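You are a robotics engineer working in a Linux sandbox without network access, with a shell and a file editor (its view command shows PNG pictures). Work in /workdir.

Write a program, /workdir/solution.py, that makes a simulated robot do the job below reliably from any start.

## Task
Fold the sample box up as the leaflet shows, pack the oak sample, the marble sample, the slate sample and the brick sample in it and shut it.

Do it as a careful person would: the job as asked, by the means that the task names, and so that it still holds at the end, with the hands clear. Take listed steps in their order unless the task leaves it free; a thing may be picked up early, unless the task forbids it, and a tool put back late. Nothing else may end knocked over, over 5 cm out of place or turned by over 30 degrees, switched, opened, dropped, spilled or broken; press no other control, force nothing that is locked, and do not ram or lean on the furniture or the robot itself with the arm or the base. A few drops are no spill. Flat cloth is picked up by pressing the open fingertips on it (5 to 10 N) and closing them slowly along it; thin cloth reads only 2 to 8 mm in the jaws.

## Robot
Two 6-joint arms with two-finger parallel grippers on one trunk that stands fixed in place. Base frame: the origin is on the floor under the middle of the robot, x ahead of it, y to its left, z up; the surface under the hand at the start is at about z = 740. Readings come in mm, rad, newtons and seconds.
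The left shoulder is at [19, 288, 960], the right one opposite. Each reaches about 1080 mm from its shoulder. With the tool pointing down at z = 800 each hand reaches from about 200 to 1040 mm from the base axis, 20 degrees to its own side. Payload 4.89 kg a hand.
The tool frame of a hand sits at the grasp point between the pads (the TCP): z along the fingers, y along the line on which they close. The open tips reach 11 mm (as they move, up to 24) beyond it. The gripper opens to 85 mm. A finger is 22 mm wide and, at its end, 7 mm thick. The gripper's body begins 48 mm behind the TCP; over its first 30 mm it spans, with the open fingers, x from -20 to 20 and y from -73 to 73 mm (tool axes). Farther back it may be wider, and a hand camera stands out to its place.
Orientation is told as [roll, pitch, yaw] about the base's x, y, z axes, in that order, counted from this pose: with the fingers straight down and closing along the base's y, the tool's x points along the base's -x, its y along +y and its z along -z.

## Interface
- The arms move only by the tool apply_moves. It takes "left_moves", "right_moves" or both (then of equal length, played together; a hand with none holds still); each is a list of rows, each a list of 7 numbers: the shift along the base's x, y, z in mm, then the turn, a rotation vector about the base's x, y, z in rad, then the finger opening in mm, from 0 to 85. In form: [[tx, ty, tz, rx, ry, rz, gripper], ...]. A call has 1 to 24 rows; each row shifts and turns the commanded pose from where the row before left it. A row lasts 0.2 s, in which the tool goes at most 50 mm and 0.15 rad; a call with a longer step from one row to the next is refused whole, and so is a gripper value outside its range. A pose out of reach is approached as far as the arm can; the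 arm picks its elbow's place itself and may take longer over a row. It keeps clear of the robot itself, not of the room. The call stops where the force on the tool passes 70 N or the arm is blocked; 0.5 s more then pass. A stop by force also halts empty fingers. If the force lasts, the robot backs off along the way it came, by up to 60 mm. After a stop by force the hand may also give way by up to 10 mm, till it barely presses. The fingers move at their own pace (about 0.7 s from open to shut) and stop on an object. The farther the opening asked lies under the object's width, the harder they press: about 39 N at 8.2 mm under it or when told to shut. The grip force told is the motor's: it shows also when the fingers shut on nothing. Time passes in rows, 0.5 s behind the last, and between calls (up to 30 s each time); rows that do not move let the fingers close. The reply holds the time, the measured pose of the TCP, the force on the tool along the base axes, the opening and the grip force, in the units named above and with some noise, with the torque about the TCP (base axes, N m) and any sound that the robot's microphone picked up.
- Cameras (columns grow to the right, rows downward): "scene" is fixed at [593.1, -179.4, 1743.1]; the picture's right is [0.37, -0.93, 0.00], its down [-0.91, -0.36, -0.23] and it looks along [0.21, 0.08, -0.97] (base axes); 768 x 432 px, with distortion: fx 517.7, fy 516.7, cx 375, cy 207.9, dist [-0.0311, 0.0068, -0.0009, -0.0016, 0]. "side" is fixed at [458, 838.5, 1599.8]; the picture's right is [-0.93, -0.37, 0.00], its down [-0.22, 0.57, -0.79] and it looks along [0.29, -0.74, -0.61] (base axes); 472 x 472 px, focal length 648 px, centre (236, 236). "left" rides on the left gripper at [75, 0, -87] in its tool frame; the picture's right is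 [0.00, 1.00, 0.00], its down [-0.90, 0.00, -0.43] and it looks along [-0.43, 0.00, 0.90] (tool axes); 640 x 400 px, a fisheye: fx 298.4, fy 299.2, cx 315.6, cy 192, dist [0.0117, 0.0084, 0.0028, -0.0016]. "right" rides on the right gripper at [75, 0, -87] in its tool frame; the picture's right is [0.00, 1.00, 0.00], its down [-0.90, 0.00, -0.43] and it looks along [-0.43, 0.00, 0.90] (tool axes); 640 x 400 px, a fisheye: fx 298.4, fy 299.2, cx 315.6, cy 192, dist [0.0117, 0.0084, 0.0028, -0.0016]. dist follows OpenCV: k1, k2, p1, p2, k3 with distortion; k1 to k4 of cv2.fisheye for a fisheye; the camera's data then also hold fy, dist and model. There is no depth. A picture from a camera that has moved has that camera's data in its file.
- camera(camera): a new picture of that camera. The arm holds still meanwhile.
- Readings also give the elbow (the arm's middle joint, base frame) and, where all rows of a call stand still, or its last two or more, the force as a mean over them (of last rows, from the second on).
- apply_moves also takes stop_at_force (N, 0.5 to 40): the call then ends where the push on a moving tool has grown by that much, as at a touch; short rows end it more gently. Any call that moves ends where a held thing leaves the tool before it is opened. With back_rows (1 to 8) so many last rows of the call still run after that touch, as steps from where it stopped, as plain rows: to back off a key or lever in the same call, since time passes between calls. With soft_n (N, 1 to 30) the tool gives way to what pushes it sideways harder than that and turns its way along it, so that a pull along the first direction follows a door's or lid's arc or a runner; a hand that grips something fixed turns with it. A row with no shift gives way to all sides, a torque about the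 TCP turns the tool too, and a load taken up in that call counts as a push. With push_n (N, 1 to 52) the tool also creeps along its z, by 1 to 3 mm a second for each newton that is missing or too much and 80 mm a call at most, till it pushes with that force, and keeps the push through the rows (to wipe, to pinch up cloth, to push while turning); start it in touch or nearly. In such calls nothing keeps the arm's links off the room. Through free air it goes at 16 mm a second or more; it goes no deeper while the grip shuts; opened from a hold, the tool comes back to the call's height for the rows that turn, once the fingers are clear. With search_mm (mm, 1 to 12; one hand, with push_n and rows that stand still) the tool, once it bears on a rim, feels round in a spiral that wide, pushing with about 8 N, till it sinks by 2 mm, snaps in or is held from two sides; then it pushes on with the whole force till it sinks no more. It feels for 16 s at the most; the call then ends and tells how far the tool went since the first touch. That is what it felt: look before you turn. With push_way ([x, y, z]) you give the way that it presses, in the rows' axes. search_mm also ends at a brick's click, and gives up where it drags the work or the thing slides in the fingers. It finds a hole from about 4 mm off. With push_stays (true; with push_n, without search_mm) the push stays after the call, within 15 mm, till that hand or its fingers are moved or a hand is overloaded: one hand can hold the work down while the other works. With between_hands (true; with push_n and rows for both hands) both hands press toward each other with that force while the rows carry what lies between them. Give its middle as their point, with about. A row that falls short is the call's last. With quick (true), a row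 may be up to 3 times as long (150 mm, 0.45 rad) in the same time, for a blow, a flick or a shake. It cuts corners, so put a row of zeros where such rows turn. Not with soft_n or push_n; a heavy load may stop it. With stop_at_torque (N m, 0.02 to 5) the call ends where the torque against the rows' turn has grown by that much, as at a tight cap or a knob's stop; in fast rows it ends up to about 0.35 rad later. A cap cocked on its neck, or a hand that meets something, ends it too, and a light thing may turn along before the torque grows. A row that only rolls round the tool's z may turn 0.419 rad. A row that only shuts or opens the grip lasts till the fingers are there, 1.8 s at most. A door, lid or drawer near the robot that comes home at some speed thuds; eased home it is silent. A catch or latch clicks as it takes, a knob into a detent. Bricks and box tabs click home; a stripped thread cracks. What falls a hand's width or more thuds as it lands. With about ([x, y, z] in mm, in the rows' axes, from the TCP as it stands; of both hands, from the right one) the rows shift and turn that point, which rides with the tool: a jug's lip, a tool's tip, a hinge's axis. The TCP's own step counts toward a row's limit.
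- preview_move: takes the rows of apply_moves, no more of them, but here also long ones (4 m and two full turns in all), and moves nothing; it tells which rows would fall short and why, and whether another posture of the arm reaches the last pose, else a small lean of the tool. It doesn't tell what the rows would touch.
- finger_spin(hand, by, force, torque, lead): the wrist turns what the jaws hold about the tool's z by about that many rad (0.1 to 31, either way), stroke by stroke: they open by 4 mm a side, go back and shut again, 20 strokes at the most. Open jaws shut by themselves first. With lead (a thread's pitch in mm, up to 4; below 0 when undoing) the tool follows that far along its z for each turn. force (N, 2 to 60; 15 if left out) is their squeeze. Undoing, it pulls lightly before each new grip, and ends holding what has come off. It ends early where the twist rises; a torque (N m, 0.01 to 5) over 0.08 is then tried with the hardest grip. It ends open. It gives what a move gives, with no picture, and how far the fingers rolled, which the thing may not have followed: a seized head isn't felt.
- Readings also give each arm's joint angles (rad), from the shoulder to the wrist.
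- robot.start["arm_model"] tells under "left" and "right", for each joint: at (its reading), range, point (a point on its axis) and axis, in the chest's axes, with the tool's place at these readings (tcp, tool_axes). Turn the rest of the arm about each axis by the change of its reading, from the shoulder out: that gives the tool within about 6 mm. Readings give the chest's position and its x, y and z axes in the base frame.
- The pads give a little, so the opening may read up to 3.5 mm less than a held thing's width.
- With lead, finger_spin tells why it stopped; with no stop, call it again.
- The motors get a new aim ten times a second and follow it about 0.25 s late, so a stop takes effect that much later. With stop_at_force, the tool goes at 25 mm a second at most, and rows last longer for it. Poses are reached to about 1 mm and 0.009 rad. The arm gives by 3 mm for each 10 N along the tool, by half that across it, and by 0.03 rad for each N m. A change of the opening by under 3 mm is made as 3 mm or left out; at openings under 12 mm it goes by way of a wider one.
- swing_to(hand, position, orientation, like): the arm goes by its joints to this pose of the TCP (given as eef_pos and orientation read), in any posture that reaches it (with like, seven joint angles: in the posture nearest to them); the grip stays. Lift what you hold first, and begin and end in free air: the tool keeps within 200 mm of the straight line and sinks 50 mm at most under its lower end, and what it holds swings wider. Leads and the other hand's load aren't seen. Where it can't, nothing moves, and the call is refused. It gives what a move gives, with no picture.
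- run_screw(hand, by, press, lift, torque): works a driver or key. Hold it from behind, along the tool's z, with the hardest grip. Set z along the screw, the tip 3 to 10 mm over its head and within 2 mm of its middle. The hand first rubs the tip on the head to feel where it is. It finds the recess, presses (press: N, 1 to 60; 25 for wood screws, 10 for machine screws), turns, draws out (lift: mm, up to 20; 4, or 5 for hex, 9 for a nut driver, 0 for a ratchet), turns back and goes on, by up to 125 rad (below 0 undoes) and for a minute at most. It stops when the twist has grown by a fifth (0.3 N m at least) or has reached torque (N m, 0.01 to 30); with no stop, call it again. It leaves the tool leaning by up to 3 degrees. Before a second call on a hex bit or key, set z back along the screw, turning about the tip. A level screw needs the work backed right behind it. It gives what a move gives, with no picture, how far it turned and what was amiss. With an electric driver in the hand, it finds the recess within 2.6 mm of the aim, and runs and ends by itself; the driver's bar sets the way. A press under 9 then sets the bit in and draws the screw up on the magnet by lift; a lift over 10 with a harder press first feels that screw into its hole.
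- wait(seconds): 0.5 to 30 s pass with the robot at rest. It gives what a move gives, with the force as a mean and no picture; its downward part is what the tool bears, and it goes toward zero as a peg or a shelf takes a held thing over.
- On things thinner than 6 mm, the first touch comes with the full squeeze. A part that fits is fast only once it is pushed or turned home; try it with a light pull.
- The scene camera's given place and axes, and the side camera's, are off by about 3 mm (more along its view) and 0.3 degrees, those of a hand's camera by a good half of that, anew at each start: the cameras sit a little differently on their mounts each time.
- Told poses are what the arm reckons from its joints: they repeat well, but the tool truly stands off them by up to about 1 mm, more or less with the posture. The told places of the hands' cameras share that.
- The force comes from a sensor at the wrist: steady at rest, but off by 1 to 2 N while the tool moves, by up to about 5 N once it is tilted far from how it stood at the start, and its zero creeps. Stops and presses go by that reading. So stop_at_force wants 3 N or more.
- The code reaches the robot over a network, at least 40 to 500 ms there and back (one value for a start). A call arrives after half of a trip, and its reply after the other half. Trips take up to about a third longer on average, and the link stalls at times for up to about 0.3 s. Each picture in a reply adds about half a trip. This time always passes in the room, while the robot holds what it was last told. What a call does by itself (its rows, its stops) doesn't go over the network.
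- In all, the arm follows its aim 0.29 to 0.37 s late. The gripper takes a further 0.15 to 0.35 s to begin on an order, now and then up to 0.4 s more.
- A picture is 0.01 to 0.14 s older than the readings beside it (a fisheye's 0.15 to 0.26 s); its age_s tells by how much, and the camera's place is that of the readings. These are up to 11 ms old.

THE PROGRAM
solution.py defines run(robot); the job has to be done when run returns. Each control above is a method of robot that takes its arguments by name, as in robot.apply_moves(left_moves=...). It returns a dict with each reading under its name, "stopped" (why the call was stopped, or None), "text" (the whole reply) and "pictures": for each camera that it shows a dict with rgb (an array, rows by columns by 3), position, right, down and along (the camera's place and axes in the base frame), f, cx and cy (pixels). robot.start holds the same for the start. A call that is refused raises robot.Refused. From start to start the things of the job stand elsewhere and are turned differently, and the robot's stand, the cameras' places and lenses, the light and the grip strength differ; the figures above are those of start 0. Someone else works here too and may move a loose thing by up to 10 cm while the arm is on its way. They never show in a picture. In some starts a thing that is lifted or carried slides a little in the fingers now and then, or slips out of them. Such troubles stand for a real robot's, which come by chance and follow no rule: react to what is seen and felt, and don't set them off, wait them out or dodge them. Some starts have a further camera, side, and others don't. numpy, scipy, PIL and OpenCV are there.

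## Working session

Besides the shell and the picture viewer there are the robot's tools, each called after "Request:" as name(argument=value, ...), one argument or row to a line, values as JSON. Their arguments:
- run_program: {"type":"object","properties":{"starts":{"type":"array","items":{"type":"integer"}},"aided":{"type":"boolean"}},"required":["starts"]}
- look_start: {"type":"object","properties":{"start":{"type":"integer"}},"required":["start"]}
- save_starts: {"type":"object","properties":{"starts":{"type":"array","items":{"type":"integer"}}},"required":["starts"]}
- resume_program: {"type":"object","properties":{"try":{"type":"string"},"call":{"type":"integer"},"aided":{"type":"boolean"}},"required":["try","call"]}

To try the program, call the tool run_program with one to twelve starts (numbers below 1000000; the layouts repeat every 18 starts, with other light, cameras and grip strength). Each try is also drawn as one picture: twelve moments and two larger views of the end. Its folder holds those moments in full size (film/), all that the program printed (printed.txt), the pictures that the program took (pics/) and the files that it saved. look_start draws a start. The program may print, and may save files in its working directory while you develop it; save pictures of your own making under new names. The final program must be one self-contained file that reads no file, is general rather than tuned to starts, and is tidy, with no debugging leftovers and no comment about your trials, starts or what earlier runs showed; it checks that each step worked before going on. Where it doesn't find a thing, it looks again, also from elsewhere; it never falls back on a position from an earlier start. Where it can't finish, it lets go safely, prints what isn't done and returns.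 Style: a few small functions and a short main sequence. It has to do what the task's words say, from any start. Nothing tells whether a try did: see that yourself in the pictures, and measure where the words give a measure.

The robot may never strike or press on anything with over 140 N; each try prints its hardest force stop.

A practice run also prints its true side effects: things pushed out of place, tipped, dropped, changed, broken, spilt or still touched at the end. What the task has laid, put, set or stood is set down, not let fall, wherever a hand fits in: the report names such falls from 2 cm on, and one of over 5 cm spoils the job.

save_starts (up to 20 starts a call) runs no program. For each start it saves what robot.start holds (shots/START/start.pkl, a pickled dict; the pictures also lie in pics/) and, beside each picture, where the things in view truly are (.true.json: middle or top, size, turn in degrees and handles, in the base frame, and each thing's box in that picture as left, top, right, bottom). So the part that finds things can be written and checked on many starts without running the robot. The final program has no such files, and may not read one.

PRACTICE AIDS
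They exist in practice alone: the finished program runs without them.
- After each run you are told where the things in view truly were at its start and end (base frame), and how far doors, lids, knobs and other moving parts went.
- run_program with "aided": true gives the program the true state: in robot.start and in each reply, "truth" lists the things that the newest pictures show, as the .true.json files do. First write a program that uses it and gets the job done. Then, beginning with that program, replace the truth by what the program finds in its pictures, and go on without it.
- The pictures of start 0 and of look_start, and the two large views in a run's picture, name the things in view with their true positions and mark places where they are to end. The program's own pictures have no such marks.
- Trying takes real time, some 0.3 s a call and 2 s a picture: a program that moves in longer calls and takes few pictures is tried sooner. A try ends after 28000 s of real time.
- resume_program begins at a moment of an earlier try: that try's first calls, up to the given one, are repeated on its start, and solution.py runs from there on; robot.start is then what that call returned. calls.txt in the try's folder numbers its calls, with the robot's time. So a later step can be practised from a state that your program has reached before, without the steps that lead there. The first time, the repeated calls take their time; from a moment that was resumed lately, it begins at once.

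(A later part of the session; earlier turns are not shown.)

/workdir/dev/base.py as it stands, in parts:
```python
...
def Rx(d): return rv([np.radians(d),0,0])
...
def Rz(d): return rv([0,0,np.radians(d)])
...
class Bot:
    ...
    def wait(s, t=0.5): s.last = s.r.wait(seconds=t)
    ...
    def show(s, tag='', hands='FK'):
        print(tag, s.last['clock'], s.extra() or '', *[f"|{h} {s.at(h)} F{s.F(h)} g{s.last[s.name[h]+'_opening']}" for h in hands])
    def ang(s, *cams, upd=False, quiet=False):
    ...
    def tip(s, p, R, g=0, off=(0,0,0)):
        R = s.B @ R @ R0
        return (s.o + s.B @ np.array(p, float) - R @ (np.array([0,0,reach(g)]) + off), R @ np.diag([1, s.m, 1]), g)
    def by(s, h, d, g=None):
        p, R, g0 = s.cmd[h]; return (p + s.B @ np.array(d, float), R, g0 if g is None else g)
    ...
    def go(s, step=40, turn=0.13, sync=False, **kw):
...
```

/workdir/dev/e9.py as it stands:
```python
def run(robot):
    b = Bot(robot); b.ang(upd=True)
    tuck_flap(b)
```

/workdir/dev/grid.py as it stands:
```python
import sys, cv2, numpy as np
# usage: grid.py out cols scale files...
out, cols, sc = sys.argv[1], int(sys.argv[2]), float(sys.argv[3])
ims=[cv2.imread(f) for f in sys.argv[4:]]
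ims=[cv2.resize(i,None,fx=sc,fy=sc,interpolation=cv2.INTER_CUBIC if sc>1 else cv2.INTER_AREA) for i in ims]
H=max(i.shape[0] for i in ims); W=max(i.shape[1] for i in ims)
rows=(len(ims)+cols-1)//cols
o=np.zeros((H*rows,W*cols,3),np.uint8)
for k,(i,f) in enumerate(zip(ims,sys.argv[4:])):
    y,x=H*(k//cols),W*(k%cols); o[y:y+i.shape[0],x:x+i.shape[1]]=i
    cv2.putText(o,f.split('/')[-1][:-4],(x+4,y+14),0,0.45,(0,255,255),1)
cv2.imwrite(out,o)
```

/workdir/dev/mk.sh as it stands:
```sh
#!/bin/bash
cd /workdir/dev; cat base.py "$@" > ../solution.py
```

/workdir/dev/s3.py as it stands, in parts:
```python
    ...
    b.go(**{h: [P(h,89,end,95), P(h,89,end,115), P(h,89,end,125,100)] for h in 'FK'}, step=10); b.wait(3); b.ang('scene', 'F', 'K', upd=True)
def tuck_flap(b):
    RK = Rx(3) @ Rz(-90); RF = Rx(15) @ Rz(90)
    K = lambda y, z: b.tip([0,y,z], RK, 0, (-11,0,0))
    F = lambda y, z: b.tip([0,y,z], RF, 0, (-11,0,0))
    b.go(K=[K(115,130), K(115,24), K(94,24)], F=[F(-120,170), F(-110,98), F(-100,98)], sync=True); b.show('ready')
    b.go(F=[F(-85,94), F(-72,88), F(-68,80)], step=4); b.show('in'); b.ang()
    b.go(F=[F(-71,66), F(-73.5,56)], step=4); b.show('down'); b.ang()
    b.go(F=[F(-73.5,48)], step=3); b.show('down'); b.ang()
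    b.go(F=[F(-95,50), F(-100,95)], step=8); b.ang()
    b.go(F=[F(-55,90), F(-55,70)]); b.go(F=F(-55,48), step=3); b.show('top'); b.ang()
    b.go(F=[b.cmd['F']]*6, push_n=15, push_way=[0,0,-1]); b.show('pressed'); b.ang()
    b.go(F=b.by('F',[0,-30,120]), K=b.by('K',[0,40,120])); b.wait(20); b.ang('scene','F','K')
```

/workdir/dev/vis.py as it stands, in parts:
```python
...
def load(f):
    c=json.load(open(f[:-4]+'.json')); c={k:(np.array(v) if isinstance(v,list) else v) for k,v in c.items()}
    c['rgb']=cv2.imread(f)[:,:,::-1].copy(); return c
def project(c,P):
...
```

Request:
resume_program(
  try="025_start0",
  call=208,
  aided=true,
)

```text
start 0: the program ran to its end; ended at 457 s after 20 calls; force stops 0; side effects: sample box lid is still touched; picture: runs/026_start0/film.png
truly, at the start (base frame, mm): sample box middle [753.0, -121.0, 741.0], turned -12.0 degrees; oak sample middle [950.0, -18.0, 753.0], turned -87.0 degrees; sample box inside top [753.0, -119.0, 743.0], turned -12.0 degrees; marble sample middle [950.0, -97.0, 753.0], turned -94.0 degrees; slate sample middle [949.0, -176.0, 753.0], turned -92.0 degrees; brick sample middle [948.0, -255.0, 753.0], turned -85.0 degrees; sample box left lid wing middle [705.0, 115.0, 741.0], turned to 0.0 degrees (shut 90.0, open 0.0); sample box left back ear middle [673.0, 9.0, 741.0], turned to 0.0 degrees (shut 90.0, open 0.0); sample box lid middle [799.0, 92.0, 741.0], turned to 0.0 degrees (shut 90.0, open 0.0); sample box left side middle [649.0, -99.0, 741.0], turned to 0.0 degrees (shut 90.0, open 0.0); sample box back wall middle [776.0, -12.0, 741.0], turned to -0.0 degrees (shut 90.0, open 0.0); sample box lid flap middle [820.0, 191.0, 741.0], turned to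 0.0 degrees (shut 90.0, open 0.0); sample box inner wall middle [720.0, -274.0, 741.0], turned to 0.0 degrees (shut 90.0, open 0.0); sample box wall top middle [725.0, -252.0, 741.0], turned to 0.0 degrees (shut 90.0, open 0.0); sample box front wall middle [730.0, -230.0, 741.0], turned to -0.0 degrees (shut 90.0, open 0.0); sample box left front ear middle [626.0, -208.0, 741.0], turned to 0.0 degrees (shut 90.0, open 0.0)
truly, at the end (base frame, mm): sample box middle [653.0, -88.0, 741.0], turned 0.0 degrees; oak sample middle [625.0, -53.0, 751.0], turned -89.0 degrees; sample box inside top [653.0, -86.0, 743.0], turned 0.0 degrees; marble sample middle [623.0, -119.0, 751.0], turned -91.0 degrees; slate sample middle [681.0, -52.0, 751.0], turned -90.0 degrees; brick sample middle [683.0, -118.0, 751.0], turned -89.0 degrees; sample box lid flap middle [653.0, 29.0, 952.0], turned to 64.8 degrees (shut 90.0, open 0.0); sample box lid middle [653.0, 35.0, 859.0], turned to 32.6 degrees (shut 90.0, open 0.0); sample box right lid wing middle [741.0, 22.0, 863.0], turned to 66.3 degrees (shut 90.0, open 0.0); sample box left lid wing middle [565.0, 21.0, 863.0], turned to 66.3 degrees (shut 90.0, open 0.0); sample box wall top middle [654.0, -176.0, 781.0], turned to 90.0 degrees (shut 90.0, open 0.0); sample box front wall middle [654.0, -180.0, 761.0], turned to 89.2 degrees (shut 90.0, open 0.0); sample box inner wall middle [654.0, -173.0, 761.0], turned to 89.0 degrees (shut 90.0, open 0.0); sample box back wall middle [653.0, 16.0, 757.0], turned to 52.5 degrees (shut 90.0, open 0.0); sample box right back ear middle [718.0, 2.0, 761.0], turned to 87.1 degrees (shut 90.0, open 0.0); sample box left back ear middle [588.0, 1.0, 761.0], turned to 88.3 degrees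 (shut 90.0, open 0.0)
truly, parts that move: sample box left lid wing turns from 90 (shut) to 0 (open) degrees: 0 at the start, 0 to 97 on the way, 66.3 at the end; sample box left back ear turns from 90 (shut) to 0 (open) degrees: 0 at the start, 0 to 90.1 on the way, 88.3 at the end; sample box lid turns from 90 (shut) to 0 (open) degrees: 0 at the start, -0.4 to 64 on the way, 32.6 at the end; sample box left side turns from 90 (shut) to 0 (open) degrees: 0 at the start, 0 to 89 on the way, 89 at the end; sample box back wall turns from 90 (shut) to 0 (open) degrees: -0 at the start, -0 to 90.7 on the way, 52.5 at the end; sample box lid flap turns from 90 (shut) to 0 (open) degrees: 0 at the start, 0 to 72 on the way, 64.8 at the end; sample box inner wall turns from 90 (shut) to 0 (open) degrees: 0 at the start, 0 to 89 on the way, 89 at the end; sample box wall top turns from 90 (shut) to 0 (open) degrees: 0 at the start, 0 to 90 on the way, 90 at the end
    [653.0, -82.0, 741.0] 0.0 0 inner wall 89, Lbear 90, Lwing 86, Lside 89, lid 64, lid flap 65, Rbear 90, Rwing 86, Rside 89, wall top 90
ready 416.3  |F [   0.4 -110.5   94.5] F[-1.2 -0.5  0. ] g0.0 |K [  0.1 105.5  23.9] F[ 0.1  0.5 -0.8] g0.0
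in 419.4  |F [  0.7 -78.3  77. ] F[-1.3 -0.9  1.6] g0.0 |K [  0.1 105.7  24. ] F[ 0.2  0.8 -0.6] g0.0
    [653.0, -82.0, 741.0] 0.0 0 bwall 90, fwall 89, inner wall 89, Lbear 90, Lwing 86, lid 57, lid flap 72, Rbear 90, Rwing 86, wall top 90
down 422.0  |F [  0.2 -84.   52.9] F[-1.1  0.   0.3] g0.0 |K [  0.  105.6  24. ] F[ 0.4  0.8 -0.5] g0.0
    [653.0, -82.0, 741.0] 0.0 0 bwall 90, fwall 89, inner wall 89, Lbear 90, Lwing 86, lid 57, lid flap 65, Rbear 90, Rwing 86, wall top 90
down 423.8  |F [  0.6 -84.1  45. ] F[-0.8 -0.4  0.5] g0.0 |K [  0.  105.6  24. ] F[ 0.2  0.4 -0.3] g0.0
    [653.0, -82.0, 741.0] 0.0 0 bwall 90, fwall 89, inner wall 89, Lbear 90, Lwing 86, lid 57, lid flap 65, Rbear 90, Rwing 86, wall top 90
    [653.0, -82.0, 741.0] 0.0 0 bwall 90, fwall 89, inner wall 89, Lbear 90, Lwing 86, lid 56, lid flap 65, Rbear 90, Rwing 86, wall top 90
top 431.2  |F [  0.5 -65.8  44.7] F[-1.3 -0.2  0.3] g0.0 |K [  0.  105.8  24.1] F[ 0.   1.3 -0.4] g0.0
    [653.0, -88.0, 741.0] 0.0 0 bwall 80, fwall 89, inner wall 89, Lbear 89, Lwing 66, Lside 89, lid 38, Rbear 89, Rside 89, wall top 90
pressed 433.7  |F [  0.2 -66.   11.1] F[-0.8 -0.4  1.2] g0.0 |K [  0.  105.7  24.1] F[ 0.3  1.3 -0.5] g0.0
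    [653.0, -88.0, 741.0] 0.0 0 bwall 80, fwall 89, inner wall 89, Lbear 89, Lwing 66, Lside 89, lid 38, Rbear 89, Rside 89, wall top 90
    [653.0, -88.0, 741.0] 0.0 0 bwall 52, fwall 89, inner wall 89, Lbear 88, Lwing 66, lid 33, lid flap 65, Rbear 87, Rwing 66, wall top 90
```

```bash
cd /workdir; python - <<'EOF'
s=open('dev/s3.py').read()
i=s.index('def tuck_flap')
s=s[:i]+'''def tuck_flap(b):
    RK = Rx(3) @ Rz(-90); RF = Rx(15) @ Rz(90)
    K = lambda y, z: b.tip([0,y,z], RK, 0, (-11,0,0))
    F = lambda y, z: b.tip([0,y,z], RF, 0, (-11,0,0))
    b.go(K=[K(115,130), K(115,24), K(93.5,24)], F=[F(-60,190), F(-45,150)], sync=True); b.show('ready')
    b.go(F=[F(-45,125), F(-55,86)], step=6); b.show('lowered'); b.ang()
    b.go(F=[F(-60,105), F(-105,105), F(-105,79)], step=15); b.ang()
    b.go(F=[F(-85,77), F(-73.5,71)], step=4); b.show('in'); b.ang()
    b.go(F=[F(-75,58)], step=3); b.show('down'); b.ang()
    b.go(F=[F(-76,47)], step=3); b.show('down'); b.ang()
    b.go(F=[F(-95,50), F(-100,90)], step=8); b.ang()
    b.go(F=[F(-45,90), F(-45,75)]); b.go(F=F(-45,48), step=3); b.show('top'); b.ang()
    b.go(F=[b.cmd['F']]*3, push_n=12, push_way=[0,0,-1]); b.show('pressed'); b.ang()
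    b.go(F=b.by('F',[0,-30,120]), K=b.by('K',[0,40,120])); b.wait(20); b.ang('scene','F','K')
'''
open('dev/s3.py','w').write(s)
EOF
dev/mk.sh s3.py e9.py
```

```text
(no output)
```

Request:
resume_program(
  try="025_start0",
  call=208,
  aided=true,
)

```text
start 0: the program ran to its end; ended at 463 s after 24 calls; force stops 0; side effects: none; picture: runs/027_start0/film.png
truly, at the start (base frame, mm): sample box middle [753.0, -121.0, 741.0], turned -12.0 degrees; oak sample middle [950.0, -18.0, 753.0], turned -87.0 degrees; sample box inside top [753.0, -119.0, 743.0], turned -12.0 degrees; marble sample middle [950.0, -97.0, 753.0], turned -94.0 degrees; slate sample middle [949.0, -176.0, 753.0], turned -92.0 degrees; brick sample middle [948.0, -255.0, 753.0], turned -85.0 degrees; sample box left lid wing middle [705.0, 115.0, 741.0], turned to 0.0 degrees (shut 90.0, open 0.0); sample box left back ear middle [673.0, 9.0, 741.0], turned to 0.0 degrees (shut 90.0, open 0.0); sample box lid middle [799.0, 92.0, 741.0], turned to 0.0 degrees (shut 90.0, open 0.0); sample box left side middle [649.0, -99.0, 741.0], turned to 0.0 degrees (shut 90.0, open 0.0); sample box back wall middle [776.0, -12.0, 741.0], turned to -0.0 degrees (shut 90.0, open 0.0); sample box lid flap middle [820.0, 191.0, 741.0], turned to 0.0 degrees (shut 90.0, open 0.0); sample box inner wall middle [720.0, -274.0, 741.0], turned to 0.0 degrees (shut 90.0, open 0.0); sample box wall top middle [725.0, -252.0, 741.0], turned to 0.0 degrees (shut 90.0, open 0.0); sample box front wall middle [730.0, -230.0, 741.0], turned to -0.0 degrees (shut 90.0, open 0.0); sample box left front ear middle [626.0, -208.0, 741.0], turned to 0.0 degrees (shut 90.0, open 0.0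)
truly, at the end (base frame, mm): sample box middle [654.0, -83.0, 741.0], turned 0.0 degrees; sample box inside top [654.0, -81.0, 743.0], turned 0.0 degrees; sample box wall top middle [654.0, -171.0, 781.0], turned to 90.0 degrees (shut 90.0, open 0.0); sample box back wall middle [653.0, 9.0, 761.0], turned to 88.7 degrees (shut 90.0, open 0.0); sample box inner wall middle [654.0, -167.0, 761.0], turned to 89.0 degrees (shut 90.0, open 0.0); sample box front wall middle [654.0, -175.0, 761.0], turned to 89.2 degrees (shut 90.0, open 0.0); sample box lid flap middle [654.0, -163.0, 761.0], turned to 87.1 degrees (shut 90.0, open 0.0); sample box lid middle [653.0, -77.0, 778.0], turned to 92.8 degrees (shut 90.0, open 0.0); sample box left lid wing middle [571.0, -79.0, 763.0], turned to 87.0 degrees (shut 90.0, open 0.0); sample box left side middle [567.0, -83.0, 761.0], turned to 89.1 degrees (shut 90.0, open 0.0); sample box right side middle [740.0, -82.0, 761.0], turned to 89.1 degrees (shut 90.0, open 0.0); sample tray middle [949.0, -136.0, 745.0], turned -90.0 degrees
truly, parts that move: sample box left lid wing turns from 90 (shut) to 0 (open) degrees: 0 at the start, 0 to 87 on the way, 87 at the end; sample box left back ear turns from 90 (shut) to 0 (open) degrees: 0 at the start, 0 to 0 on the way, 0 at the end; sample box lid turns from 90 (shut) to 0 (open) degrees: 0 at the start, 0 to 92.8 on the way, 92.8 at the end; sample box left side turns from 90 (shut) to 0 (open) degrees: 0 at the start, 0 to 89.1 on the way, 89.1 at the end; sample box back wall turns from 90 (shut) to 0 (open) degrees: -0 at the start, -0 to 90.6 on the way, 88.7 at the end; sample box lid flap turns from 90 (shut) to 0 (open) degrees: 0 at the start, 0 to 96.3 on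 the way, 87.1 at the end; sample box inner wall turns from 90 (shut) to 0 (open) degrees: 0 at the start, 0 to 89 on the way, 89 at the end; sample box wall top turns from 90 (shut) to 0 (open) degrees: 0 at the start, 0 to 90 on the way, 90 at the end
    [653.0, -82.0, 741.0] 0.0 0 bwall 91, fwall 89, inner wall 89, Lwing 86, Lside 89, lid 64, lid flap 65, Rbear 90, Rwing 86, Rside 89, wall top 90
ready 416.3  |F [  0.2 -55.7 147.9] F[-1.  -0.2  0.3] g0.0 |K [  0.1 105.1  24. ] F[ 0.6  1.4 -0.9] g0.0
lowered 419.6  |F [  0.2 -65.5  83.8] F[-1.  -0.5  1.7] g0.0 |K [  0.1 105.2  24.2] F[ 0.   0.6 -0.9] g0.0
    [653.0, -82.0, 741.0] 0.0 0 bwall 91, fwall 89, inner wall 89, Lwing 87, Lside 89, lid 76, lid flap 65, Rbear 90, Rwing 87, Rside 89, wall top 90
    [653.0, -82.0, 741.0] 0.0 0 bwall 91, fwall 89, inner wall 89, Lwing 87, Lside 89, lid 76, lid flap 65, Rbear 90, Rwing 87, Rside 89, wall top 90
in 425.4  |F [  0.7 -88.   69.4] F[-2.  -9.   2.5] g0.0 |K [  0.  107.4  23.9] F[ 0.3  6.4 -0.2] g0.0
    [654.0, -80.0, 741.0] 0.0 0 bwall 89, fwall 89, inner wall 89, Lwing 87, Lside 89, lid 78, lid flap 91, Rbear 89, Rwing 87, Rside 89, wall top 90
down 427.6  |F [  0.8 -88.7  56.5] F[-1.9 -9.2  2.6] g0.0 |K [  0.  107.8  23.9] F[ 0.4  7.7 -0.4] g0.0
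    [654.0, -80.0, 741.0] 0.0 0 bwall 89, fwall 89, inner wall 89, Lwing 87, Lside 89, lid 83, lid flap 96, Rbear 89, Rwing 87, Rside 89, wall top 90
down 429.7  |F [  0.8 -89.5  45.1] F[-1.6 -9.4  1.5] g0.0 |K [  0.  107.8  23.9] F[ 0.2  7.9 -0.1] g0.0
    [654.0, -80.0, 741.0] 0.0 0 bwall 89, fwall 89, inner wall 89, Lwing 87, Lside 89, lid 86, lid flap 96, Rbear 89, Rwing 87, Rside 89, wall top 90
    [654.0, -82.0, 741.0] 0.0 0 bwall 89, fwall 89, inner wall 89, Lwing 87, Lside 89, lid 86, lid flap 91, Rbear 89, Rwing 87, Rside 89, wall top 90
top 437.2  |F [  0.3 -55.5  46.4] F[-0.9 -0.3  2. ] g0.0 |K [ -0.1 105.2  24.2] F[ 0.2  0.6 -0.5] g0.0
    [654.0, -83.0, 741.0] 0.0 0 bwall 89, fwall 89, inner wall 89, Lwing 87, Lside 89, lid 90, lid flap 89, Rbear 89, Rwing 87, Rside 89, wall top 90
pressed 439.0  |F [  0.2 -55.4  40.1] F[-1.2  0.1  3.4] g0.0 |K [ -0.1 105.2  24.2] F[ 0.3  0.5 -0.5] g0.0
    [654.0, -83.0, 741.0] 0.0 0 bwall 89, fwall 89, inner wall 89, Lwing 87, Lside 89, lid 93, lid flap 87, Rbear 89, Rwing 87, Rside 89, wall top 90
    [654.0, -83.0, 741.0] 0.0 0 bwall 89, fwall 89, inner wall 89, Lwing 87, Lside 89, lid 93, lid flap 87, Rbear 89, Rwing 87, Rside 89, wall top 90
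```

```bash
cd /workdir; ls runs/027_start0/pics | head -5; cat > dev/col.py <<'EOF'
import sys; sys.path.insert(0,'dev')
from vis import *
import glob
np.set_printoptions(precision=2, suppress=True, linewidth=200)
def feat(c,P):
    uv=project(c,P); im=cv2.GaussianBlur(c['rgb'],(0,0),0.8).astype(float)+4
    ok=(uv[:,0]>2)&(uv[:,0]<im.shape[1]-3)&(uv[:,1]>2)&(uv[:,1]<im.shape[0]-3)
    if ok.sum()<3: return np.full(3,np.nan)
    v=np.log(im[uv[ok,1].round().astype(int),uv[ok,0].round().astype(int)])
    return np.median(np.c_[v[:,0]-v[:,1],v[:,2]-v[:,1],v[:,1]],0)
def patch(x,y,z,rx,ry): return np.array([(x+a,y+b,z) for a in np.linspace(-rx,rx,7) for b in np.linspace(-ry,ry,7)])
for i in range(18):
    T={}
    for f in glob.glob(f'shots/{i}/pics/*.true.json'):
        for t in json.load(open(f))['things']: T[t['name']]=t
    c=load(f'shots/{i}/pics/000_scene.png'); bx=T['sample box']['centre']; s=-1 if i==14 else 1
    tb=feat(c,patch(bx[0]+60,bx[1]-s*260,740,60,40))
    out=[tb, feat(c,patch(*bx,60,60))-tb]
    for n in ('oak','marble','slate','brick'): out.append(feat(c,patch(*T[n+' sample']['centre'][:2],761,18,18))-tb)
    m=(np.array(T['marble sample']['centre'])+T['slate sample']['centre'])/2
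    out.append(feat(c,patch(*m[:2],745,15,5))-tb)
    print(i,*out)
EOF
python dev/col.py; python dev/grid.py v/a.png 4 0.5 shots/{1,3,6,8,9,11,13,14,15,16,17,5}/pics/000_scene.png
```

```text
260_scene.json
260_scene.png
263_scene.json
263_scene.png
265_scene.json
0 [ 0.01 -0.11  5.04] [ 0.17 -0.2  -0.17] [ 0.31 -0.39 -0.22] [ 0.05 -0.01  0.14] [ 0.02  0.07 -0.79] [ 0.49 -0.11 -0.64] [ 0.02  0.02 -0.65]
1 [ 0.01 -0.12  5.06] [ 0.18 -0.19 -0.18] [ 0.28 -0.3  -0.24] [0.04 0.   0.11] [ 0.02  0.06 -0.77] [ 0.47 -0.09 -0.67] [ 0.02  0.03 -0.59]
2 [-0.01 -0.06  5.12] [ 0.17 -0.2  -0.18] [ 0.28 -0.32 -0.29] [ 0.05 -0.    0.08] [ 0.02  0.05 -0.79] [ 0.45 -0.1  -0.68] [ 0.02  0.03 -0.54]
3 [ 0.01 -0.09  5.17] [ 0.18 -0.19 -0.16] [ 0.31 -0.38 -0.3 ] [ 0.04 -0.    0.08] [ 0.01  0.06 -0.81] [ 0.48 -0.08 -0.69] [ 0.04  0.   -0.76]
4 [ 0.01 -0.08  4.78] [ 0.18 -0.2  -0.17] [ 0.31 -0.38 -0.23] [ 0.05 -0.01  0.14] [ 0.02  0.04 -0.74] [ 0.53 -0.11 -0.65] [ 0.02  0.03 -0.57]
5 [-0.01 -0.09  4.94] [ 0.18 -0.19 -0.18] [ 0.27 -0.27 -0.27] [ 0.06 -0.    0.08] [ 0.03  0.04 -0.75] [ 0.42 -0.07 -0.62] [ 0.03  0.03 -0.6 ]
6 [-0.02 -0.03  4.99] [ 0.17 -0.18 -0.17] [ 0.29 -0.34 -0.32] [ 0.04 -0.    0.09] [ 0.01  0.05 -0.77] [ 0.46 -0.08 -0.65] [ 0.02  0.03 -0.6 ]
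7 [-0.04 -0.04  5.07] [ 0.18 -0.2  -0.18] [ 0.31 -0.4  -0.28] [ 0.05 -0.    0.13] [ 0.01  0.05 -0.81] [ 0.5  -0.12 -0.67] [ 0.02  0.03 -0.58]
8 [ 0.01 -0.09  5.14] [ 0.18 -0.2  -0.2 ] [ 0.31 -0.4  -0.26] [0.04 0.   0.11] [ 0.02  0.06 -0.81] [ 0.54 -0.12 -0.67] [ 0.02  0.02 -0.73]
9 [ 0.01 -0.06  4.92] [ 0.17 -0.19 -0.16] [ 0.29 -0.32 -0.27] [ 0.04 -0.    0.08] [ 0.02  0.04 -0.79] [ 0.42 -0.08 -0.66] [ 0.02  0.02 -0.72]
10 [-0.03 -0.05  4.89] [ 0.17 -0.19 -0.17] [ 0.3  -0.37 -0.24] [ 0.04 -0.01  0.09] [ 0.02  0.05 -0.72] [ 0.52 -0.1  -0.63] [ 0.03  0.02 -0.66]
11 [-0.02 -0.09  4.93] [ 0.17 -0.19 -0.16] [ 0.24 -0.26 -0.22] [ 0.04 -0.    0.13] [ 0.02  0.04 -0.7 ] [ 0.37 -0.1  -0.59] [ 0.02  0.03 -0.64]
12 [-0.05 -0.04  5.11] [ 0.18 -0.2  -0.15] [ 0.3  -0.35 -0.27] [ 0.04 -0.    0.09] [ 0.01  0.06 -0.8 ] [ 0.44 -0.09 -0.68] [ 0.02  0.04 -0.5 ]
13 [-0.01 -0.06  4.98] [ 0.18 -0.2  -0.18] [ 0.31 -0.37 -0.24] [ 0.05 -0.01  0.12] [ 0.01  0.06 -0.79] [ 0.51 -0.12 -0.69] [ 0.01  0.03 -0.52]
14 [ 0.03 -0.06  4.98] [ 0.17 -0.19 -0.21] [ 0.28 -0.31 -0.29] [ 0.05 -0.    0.07] [ 0.03  0.04 -0.71] [ 0.38 -0.07 -0.65] [ 0.05  0.03 -0.79]
15 [-0.02 -0.05  5.04] [ 0.17 -0.2  -0.12] [ 0.3  -0.36 -0.24] [ 0.05 -0.01  0.12] [ 0.02  0.05 -0.77] [ 0.48 -0.11 -0.64] [ 0.02  0.02 -0.6 ]
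16 [-0.06 -0.02  5.01] [ 0.18 -0.19 -0.19] [ 0.31 -0.38 -0.27] [0.05 0.   0.12] [ 0.02  0.06 -0.76] [ 0.52 -0.09 -0.64] [ 0.02  0.02 -0.65]
17 [ 0.   -0.06  4.98] [ 0.17 -0.18 -0.16] [ 0.3  -0.33 -0.29] [ 0.05 -0.    0.08] [ 0.02  0.06 -0.79] [ 0.44 -0.09 -0.66] [ 0.02  0.02 -0.62]
```

View /workdir/v/a.png

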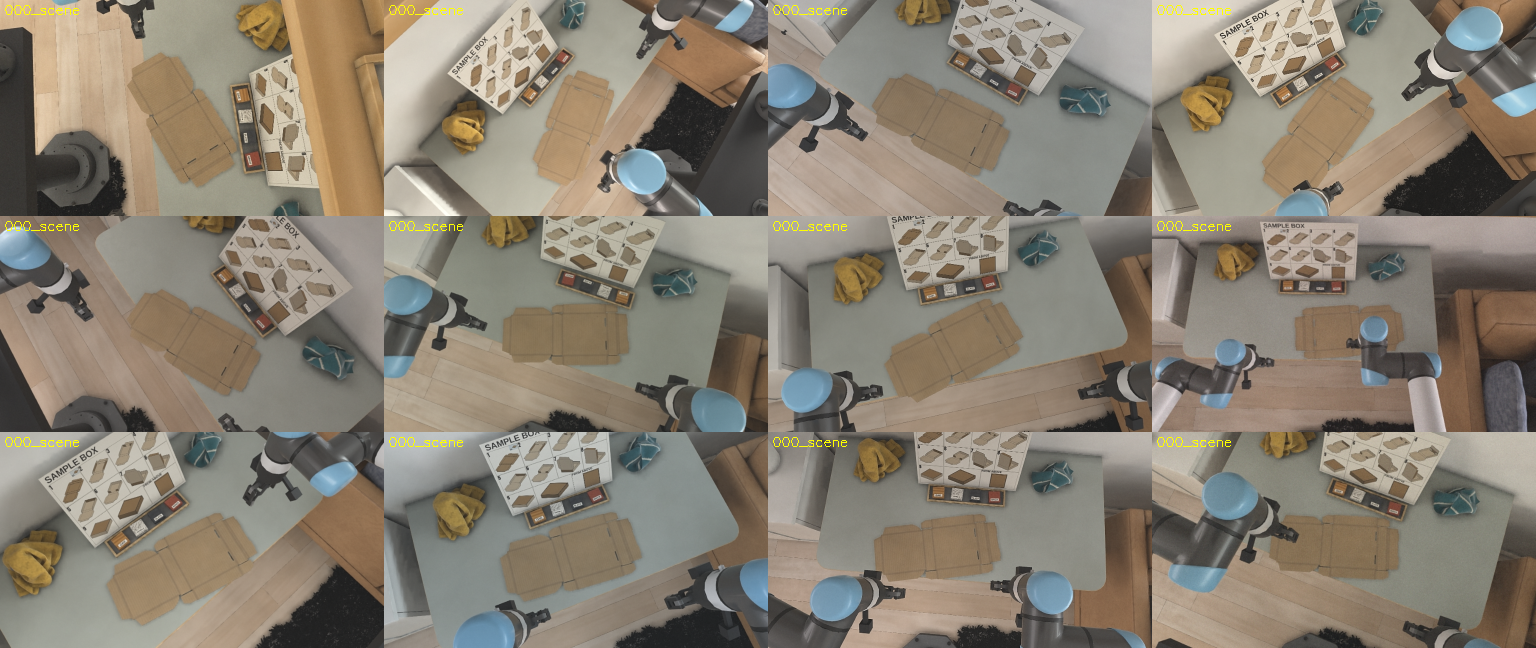

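```bash
cd /workdir && ls && ls dev runs && cat dev/base.py && cat dev/steps.py
```

```text
dev
pics
runs
shots
solution.py
start0
v
dev:
base.py
col.py
e1.py
e2.py
e3.py
e4.py
e5.py
e6.py
e7.py
e8.py
e9.py
grid.py
mk.sh
s2.py
s3.py
steps.py
vis.py

runs:
002_start0
003_start2
004_start2
005_start2
006_start2
007_start2
008_start2
009_start2
010_start2
011_start2
012_start0
013_start0
014_start0
015_start0
016_start0
017_start0
018_start0
019_start0
020_start0
021_start0
022_start0
023_start0
024_start0
025_start0
026_start0
027_start0
import numpy as np, cv2, json
from scipy.spatial.transform import Rotation as Rot
np.set_printoptions(precision=1, suppress=True, linewidth=160)
R0 = np.diag([-1.0, 1.0, -1.0])
def rv(v): return Rot.from_rotvec(v).as_matrix()
def Rx(d): return rv([np.radians(d),0,0])
def Ry(d): return rv([0,np.radians(d),0])
def Rz(d): return rv([0,0,np.radians(d)])
def cos(d): return np.cos(np.radians(d))
def sin(d): return np.sin(np.radians(d))
def reach(g): return 11 + np.sqrt(57.5**2 - (37 - (85.4 - g)/2)**2) - 44
HANDS = ('left', 'right')
class Bot:
    def __init__(s, robot, m=1):
        s.r = robot; s.last = robot.start; s.T = {}; s.m = m
        s.name = {'F': 'right', 'K': 'left'} if m > 0 else {'F': 'left', 'K': 'right'}
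        if 'left_eef_pos' not in s.last: s.last = robot.wait(seconds=0.5)
        s.cmd = {h: (*s.pose(h), min(85, max(0, round(s.last[s.name[h]+'_opening'])))) for h in 'FK'}
        s.frame(0, 0, 0)
    def pose(s, h):
        h = s.name[h]
        return np.array(s.last[h+'_eef_pos'], float), Rot.from_euler('xyz', s.last[h+'_orientation']).as_matrix() @ R0
    def F(s, h): return np.array(s.last[s.name[h]+'_ft_force']) @ s.B
    def wait(s, t=0.5): s.last = s.r.wait(seconds=t)
    def extra(s, rep=None):
        return [l[:130] for l in (rep or s.last)['text'].split('\n') if not l.startswith(('clock','left_','right_','chest','left joints','right joints','truth')) and 'as much as was asked' not in l]
    def at(s, h, off=(0,0,0)):
        p, R = s.pose(h); return (p + R @ (np.array([0,0,reach(s.cmd[h][2])]) + np.array(off)*[1,s.m,1]) - s.o) @ s.B
    def show(s, tag='', hands='FK'):
        print(tag, s.last['clock'], s.extra() or '', *[f"|{h} {s.at(h)} F{s.F(h)} g{s.last[s.name[h]+'_opening']}" for h in hands])
    def ang(s, *cams, upd=False, quiet=False):
        T = {}
        for cam in cams or ('scene',):
            s.cam(s.name.get(cam, cam)); T.update({t['name'].replace('sample box ',''): t for t in s.rep['truth']})
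        s.T.update(T); b = T.get('sample box', {})
        if upd and b:
            yaw = (b['yaw'] + 90) % 180 - 90; s.frame(*b['centre'][:2], yaw)
        short = lambda n: n.replace('left ','L').replace('right ','R').replace('front ','f').replace('back ','b').replace('lid wing','wing')
        if not quiet: print('   ', b.get('centre'), b.get('yaw'), b.get('tilt'), ', '.join(f"{short(n)} {t['now']:.0f}" for n, t in sorted(T.items()) if 'now' in t and abs(t['now']) > 0.5))
    def frame(s, x, y, yaw): s.o = np.array([x, y, 740.]); s.B = Rz(yaw) @ np.diag([1, s.m, 1])
    def tip(s, p, R, g=0, off=(0,0,0)):
        R = s.B @ R @ R0
        return (s.o + s.B @ np.array(p, float) - R @ (np.array([0,0,reach(g)]) + off), R @ np.diag([1, s.m, 1]), g)
    def by(s, h, d, g=None):
        p, R, g0 = s.cmd[h]; return (p + s.B @ np.array(d, float), R, g0 if g is None else g)
    def sync(s, *hands):
        for h in hands:
            p, R = s.pose(h); p0, Ra, g = s.cmd[h]
            s.cmd[h] = (p if np.linalg.norm(p - p0) > 1.3 else p0, R if Rot.from_matrix(R @ Ra.T).magnitude() > 0.012 else Ra, g)
    def go(s, step=40, turn=0.13, sync=False, **kw):
        ways = {h: kw.pop(h) for h in 'FK' if h in kw}
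        ways = {h: (w if isinstance(w, list) else [w]) for h, w in ways.items()}
        n = max(len(w) for w in ways.values())
        cur = dict(s.cmd); rows = {h: [] for h in ways}; poses = {h: [s.cmd[h]] for h in ways}
        for i in range(n):
            seg = {}; m = 1
            for h, w in ways.items():
                p, R, g = w[min(i, len(w)-1)]
                p0, Ra, g0 = cur[h]
                p = p0 if p is None else np.array(p, float); R = Ra if R is None else R; g = g0 if g is None else g
                d = p - p0; r = Rot.from_matrix(R @ Ra.T).as_rotvec()
                m = max(m, int(np.ceil(max(np.linalg.norm(d)/step, np.linalg.norm(r)/turn))))
                seg[h] = (d, r, g, p0, Ra); cur[h] = (p, R, g)
            for h, (d, r, g, p0, Ra) in seg.items():
                rows[h] += [[*map(float, d/m), *map(float, r/m), float(g)]] * m
                poses[h] += [(p0 + d*k/m, rv(r*k/m) @ Ra, g) for k in range(1, m+1)]
        N = len(next(iter(rows.values())))
        for i in range(0, N, 24):
            s.last = rep = s.r.apply_moves(**{s.name[h]+'_moves': rows[h][i:i+24] for h in rows}, **kw)
            for h in rows:
                s.cmd[h] = poses[h][min(N, i+24)]
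                if rep['stopped'] or 'push_n' in kw or np.linalg.norm(s.pose(h)[0] - s.cmd[h][0]) > 12: s.cmd[h] = (*s.pose(h), s.cmd[h][2])
            if s.extra(): print('   !!', s.extra())
            if rep['stopped']: break
        if sync: s.sync(*rows)
        return rep
    def cam(s, c):
        s.rep = s.r.camera(camera=c)
        return s.rep['pictures'][c]
    def hold(s, h, n=25, rows=5):
        s.go(**{h: [s.cmd[h]]*rows}, push_n=n, push_way=[0,0,-1], push_stays=True)
    def up(s, h, dz=60, g=None): s.go(**{h: s.by(h, [0,0,dz], g)}, sync=True)
LEAN = {'F': 1, 'K': -1}
def hold_at(b, h, x, y, n=25, lean=25, z=2.7):
    R = Rx(LEAN[h]*lean); off = (0, -7*LEAN[h], 0)
    b.go(**{h: [b.tip([x,y,70], R, 0, off), b.tip([x,y,z+8], R, 0, off)]}, sync=True)
    b.go(**{h: b.by(h, [0,0,-z-12])}, stop_at_force=3, step=3)
    b.hold(h, n)
def drag(b, goal):
    spots = {'F': [20,-50], 'K': [30,170]}
    P = lambda h, z: b.tip([*spots[h], z], Rx(LEAN[h]*15), 0, (0, -7*LEAN[h], 0))
    b.go(**{h: [P(h,80), P(h,6)] for h in 'FK'}, sync=True)
    o0, yaw0 = b.o[:2].copy(), np.degrees(np.arctan2(b.B[1,0], b.B[0,0]))
    b.go(**{h: [b.cmd[h]]*4 for h in 'FK'}, push_n=8, push_way=[0,0,-1], push_stays=True)
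    ways = {'F': [], 'K': []}
    for t in np.linspace(0,1,17)[1:]:
        b.frame(*(o0 + t*(np.array(goal[:2]) - o0)), yaw0 + t*(goal[2]-yaw0))
        for h in ways: ways[h].append(P(h, 2.7))
    b.go(**ways, push_n=8, push_way=[0,0,-1]); b.show('dragged')
    b.go(F=b.by('F',[0,0,60]), K=b.by('K',[0,0,60]), sync=True)
def side_pose(b, sx, a, r=30, y=-40, pitch=25):
    """the finger's leading edge on the outer face of a side folded by a"""
    R = Rx(15) @ Ry(sx*pitch)
    return b.tip([sx*(86.5 + r*cos(a) + 1.35*sin(a)), y, 1.35 + r*sin(a) - 1.35*cos(a)], R, 0, (sx*11, -7, 0))
def far_side(b, edge=600):
    RK = Rx(-20); off = (-11,7,0); piv = edge - b.o[0]
    RF = Rx(15) @ Ry(27); lead = (11,-7,0)
    b.go(K=[b.tip([-112,60,60], RK, 0, off), b.tip([-112,60,6], RK, 0, off)], F=[b.tip([145,-40,80], RF, 0, lead), b.tip([145,-40,14], RF, 0, lead)], sync=True)
    L = piv + 112
    b.go(K=b.tip([piv - L*cos(18),60,2.7 - L*sin(18)], RK, 0, off), step=4); b.ang('F')
    b.go(F=b.tip([104,-40,14], RF, 0, lead), step=10); b.show('under')
    b.go(K=[b.tip([-112,60,3], RK, 0, off)], step=5); b.ang('F')
    b.go(K=[b.tip([-112,60,50], RK, 0, off), b.tip([-10,55,50], Rx(-25), 0, (0,7,0)), b.tip([-10,55,22], Rx(-25), 0, (0,7,0))])
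    b.go(K=b.tip([-10,55,3], Rx(-25), 0, (0,7,0)), step=2); b.show('down')
    b.hold('K'); b.ang('F', upd=True)
    b.go(F=[side_pose(b, 1, a) for a in range(36,147,10)]); b.wait(8); b.show('over'); b.ang('F')
    b.go(F=[side_pose(b, 1, a) for a in range(125,60,-15)] + [b.tip([110,-40,70], RF, 0, lead)]); b.ang('F', upd=True)
def near_side(b):
    R = Rx(15) @ Ry(-25); lead = (-11,-7,0)
    b.go(F=[b.tip([-140,-40,70], R, 0, lead), b.tip([-140,-40,-30], R, 0, lead), b.tip([-116,-40,-24], R, 0, lead)], sync=True)
    b.go(F=[side_pose(b, -1, a) for a in range(-34,147,10)]); b.wait(8); b.show('over'); b.ang('F')
    b.go(F=[side_pose(b, -1, a) for a in range(125,60,-15)] + [b.tip([-110,-40,70], R, 0, lead)]); b.ang('F', upd=True)
def ear(b, h, sx, peak=155, t=3):
    sy = -LEAN[h]; R = Rx(LEAN[h]*10)
    def P(a, z=14):
        d = np.array([-sx*sin(a), sy*cos(a)]); n = np.array([sx*cos(a), sy*sin(a)])
        gap = 1.35 + 11*abs(n[0]) + 10*abs(n[1])
        return b.tip([*(np.array([sx*88, sy*88]) + 36*d + gap*n), z], R)
    b.go(**{h: [P(-20,70), P(-20)]}, sync=True)
    b.go(**{h: [P(a) for a in np.linspace(-20,peak,16)[1:]]}); b.wait(t); b.show('ear', h); b.ang(h)
    b.go(**{h: [P(a) for a in np.linspace(peak,60,6)[1:]] + [P(60,70)]}); b.ang(h)

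def wall_pose(b, h, a, r=27, x=-70):
    """the finger, reaching in from the table's edge, on the outer face of an end wall folded by a"""
    sy = -LEAN[h]; R = Rz(-sy*30) @ Ry(-55)
    return b.tip([x, sy*(91.5 + r*cos(a) + 1.35*sin(a)), 1.35 + r*sin(a) - 1.35*cos(a)], R, 0, (-11*max(0,cos(a)), -sy*7, 0))
def front_wall(b):
    p0 = wall_pose(b, 'F', -40); far = (p0[0] + b.B @ [-50,0,0], p0[1], 0)
    b.go(F=[(far[0] + [0,0,100], far[1], 0), far, p0], sync=True); b.show('under', 'F')
    for A in (30, 60, 88):
        b.go(F=[wall_pose(b, 'F', a) for a in np.linspace(A-30 if A > 30 else -30, A, 5)]); b.show(str(A), 'F'); b.ang('F')
    b.wait(3)
    b.go(F=[wall_pose(b, 'F', a) for a in (70,50,30)] + [far]); b.go(F=b.by('F',[0,-40,130])); b.ang('F', upd=True)
```

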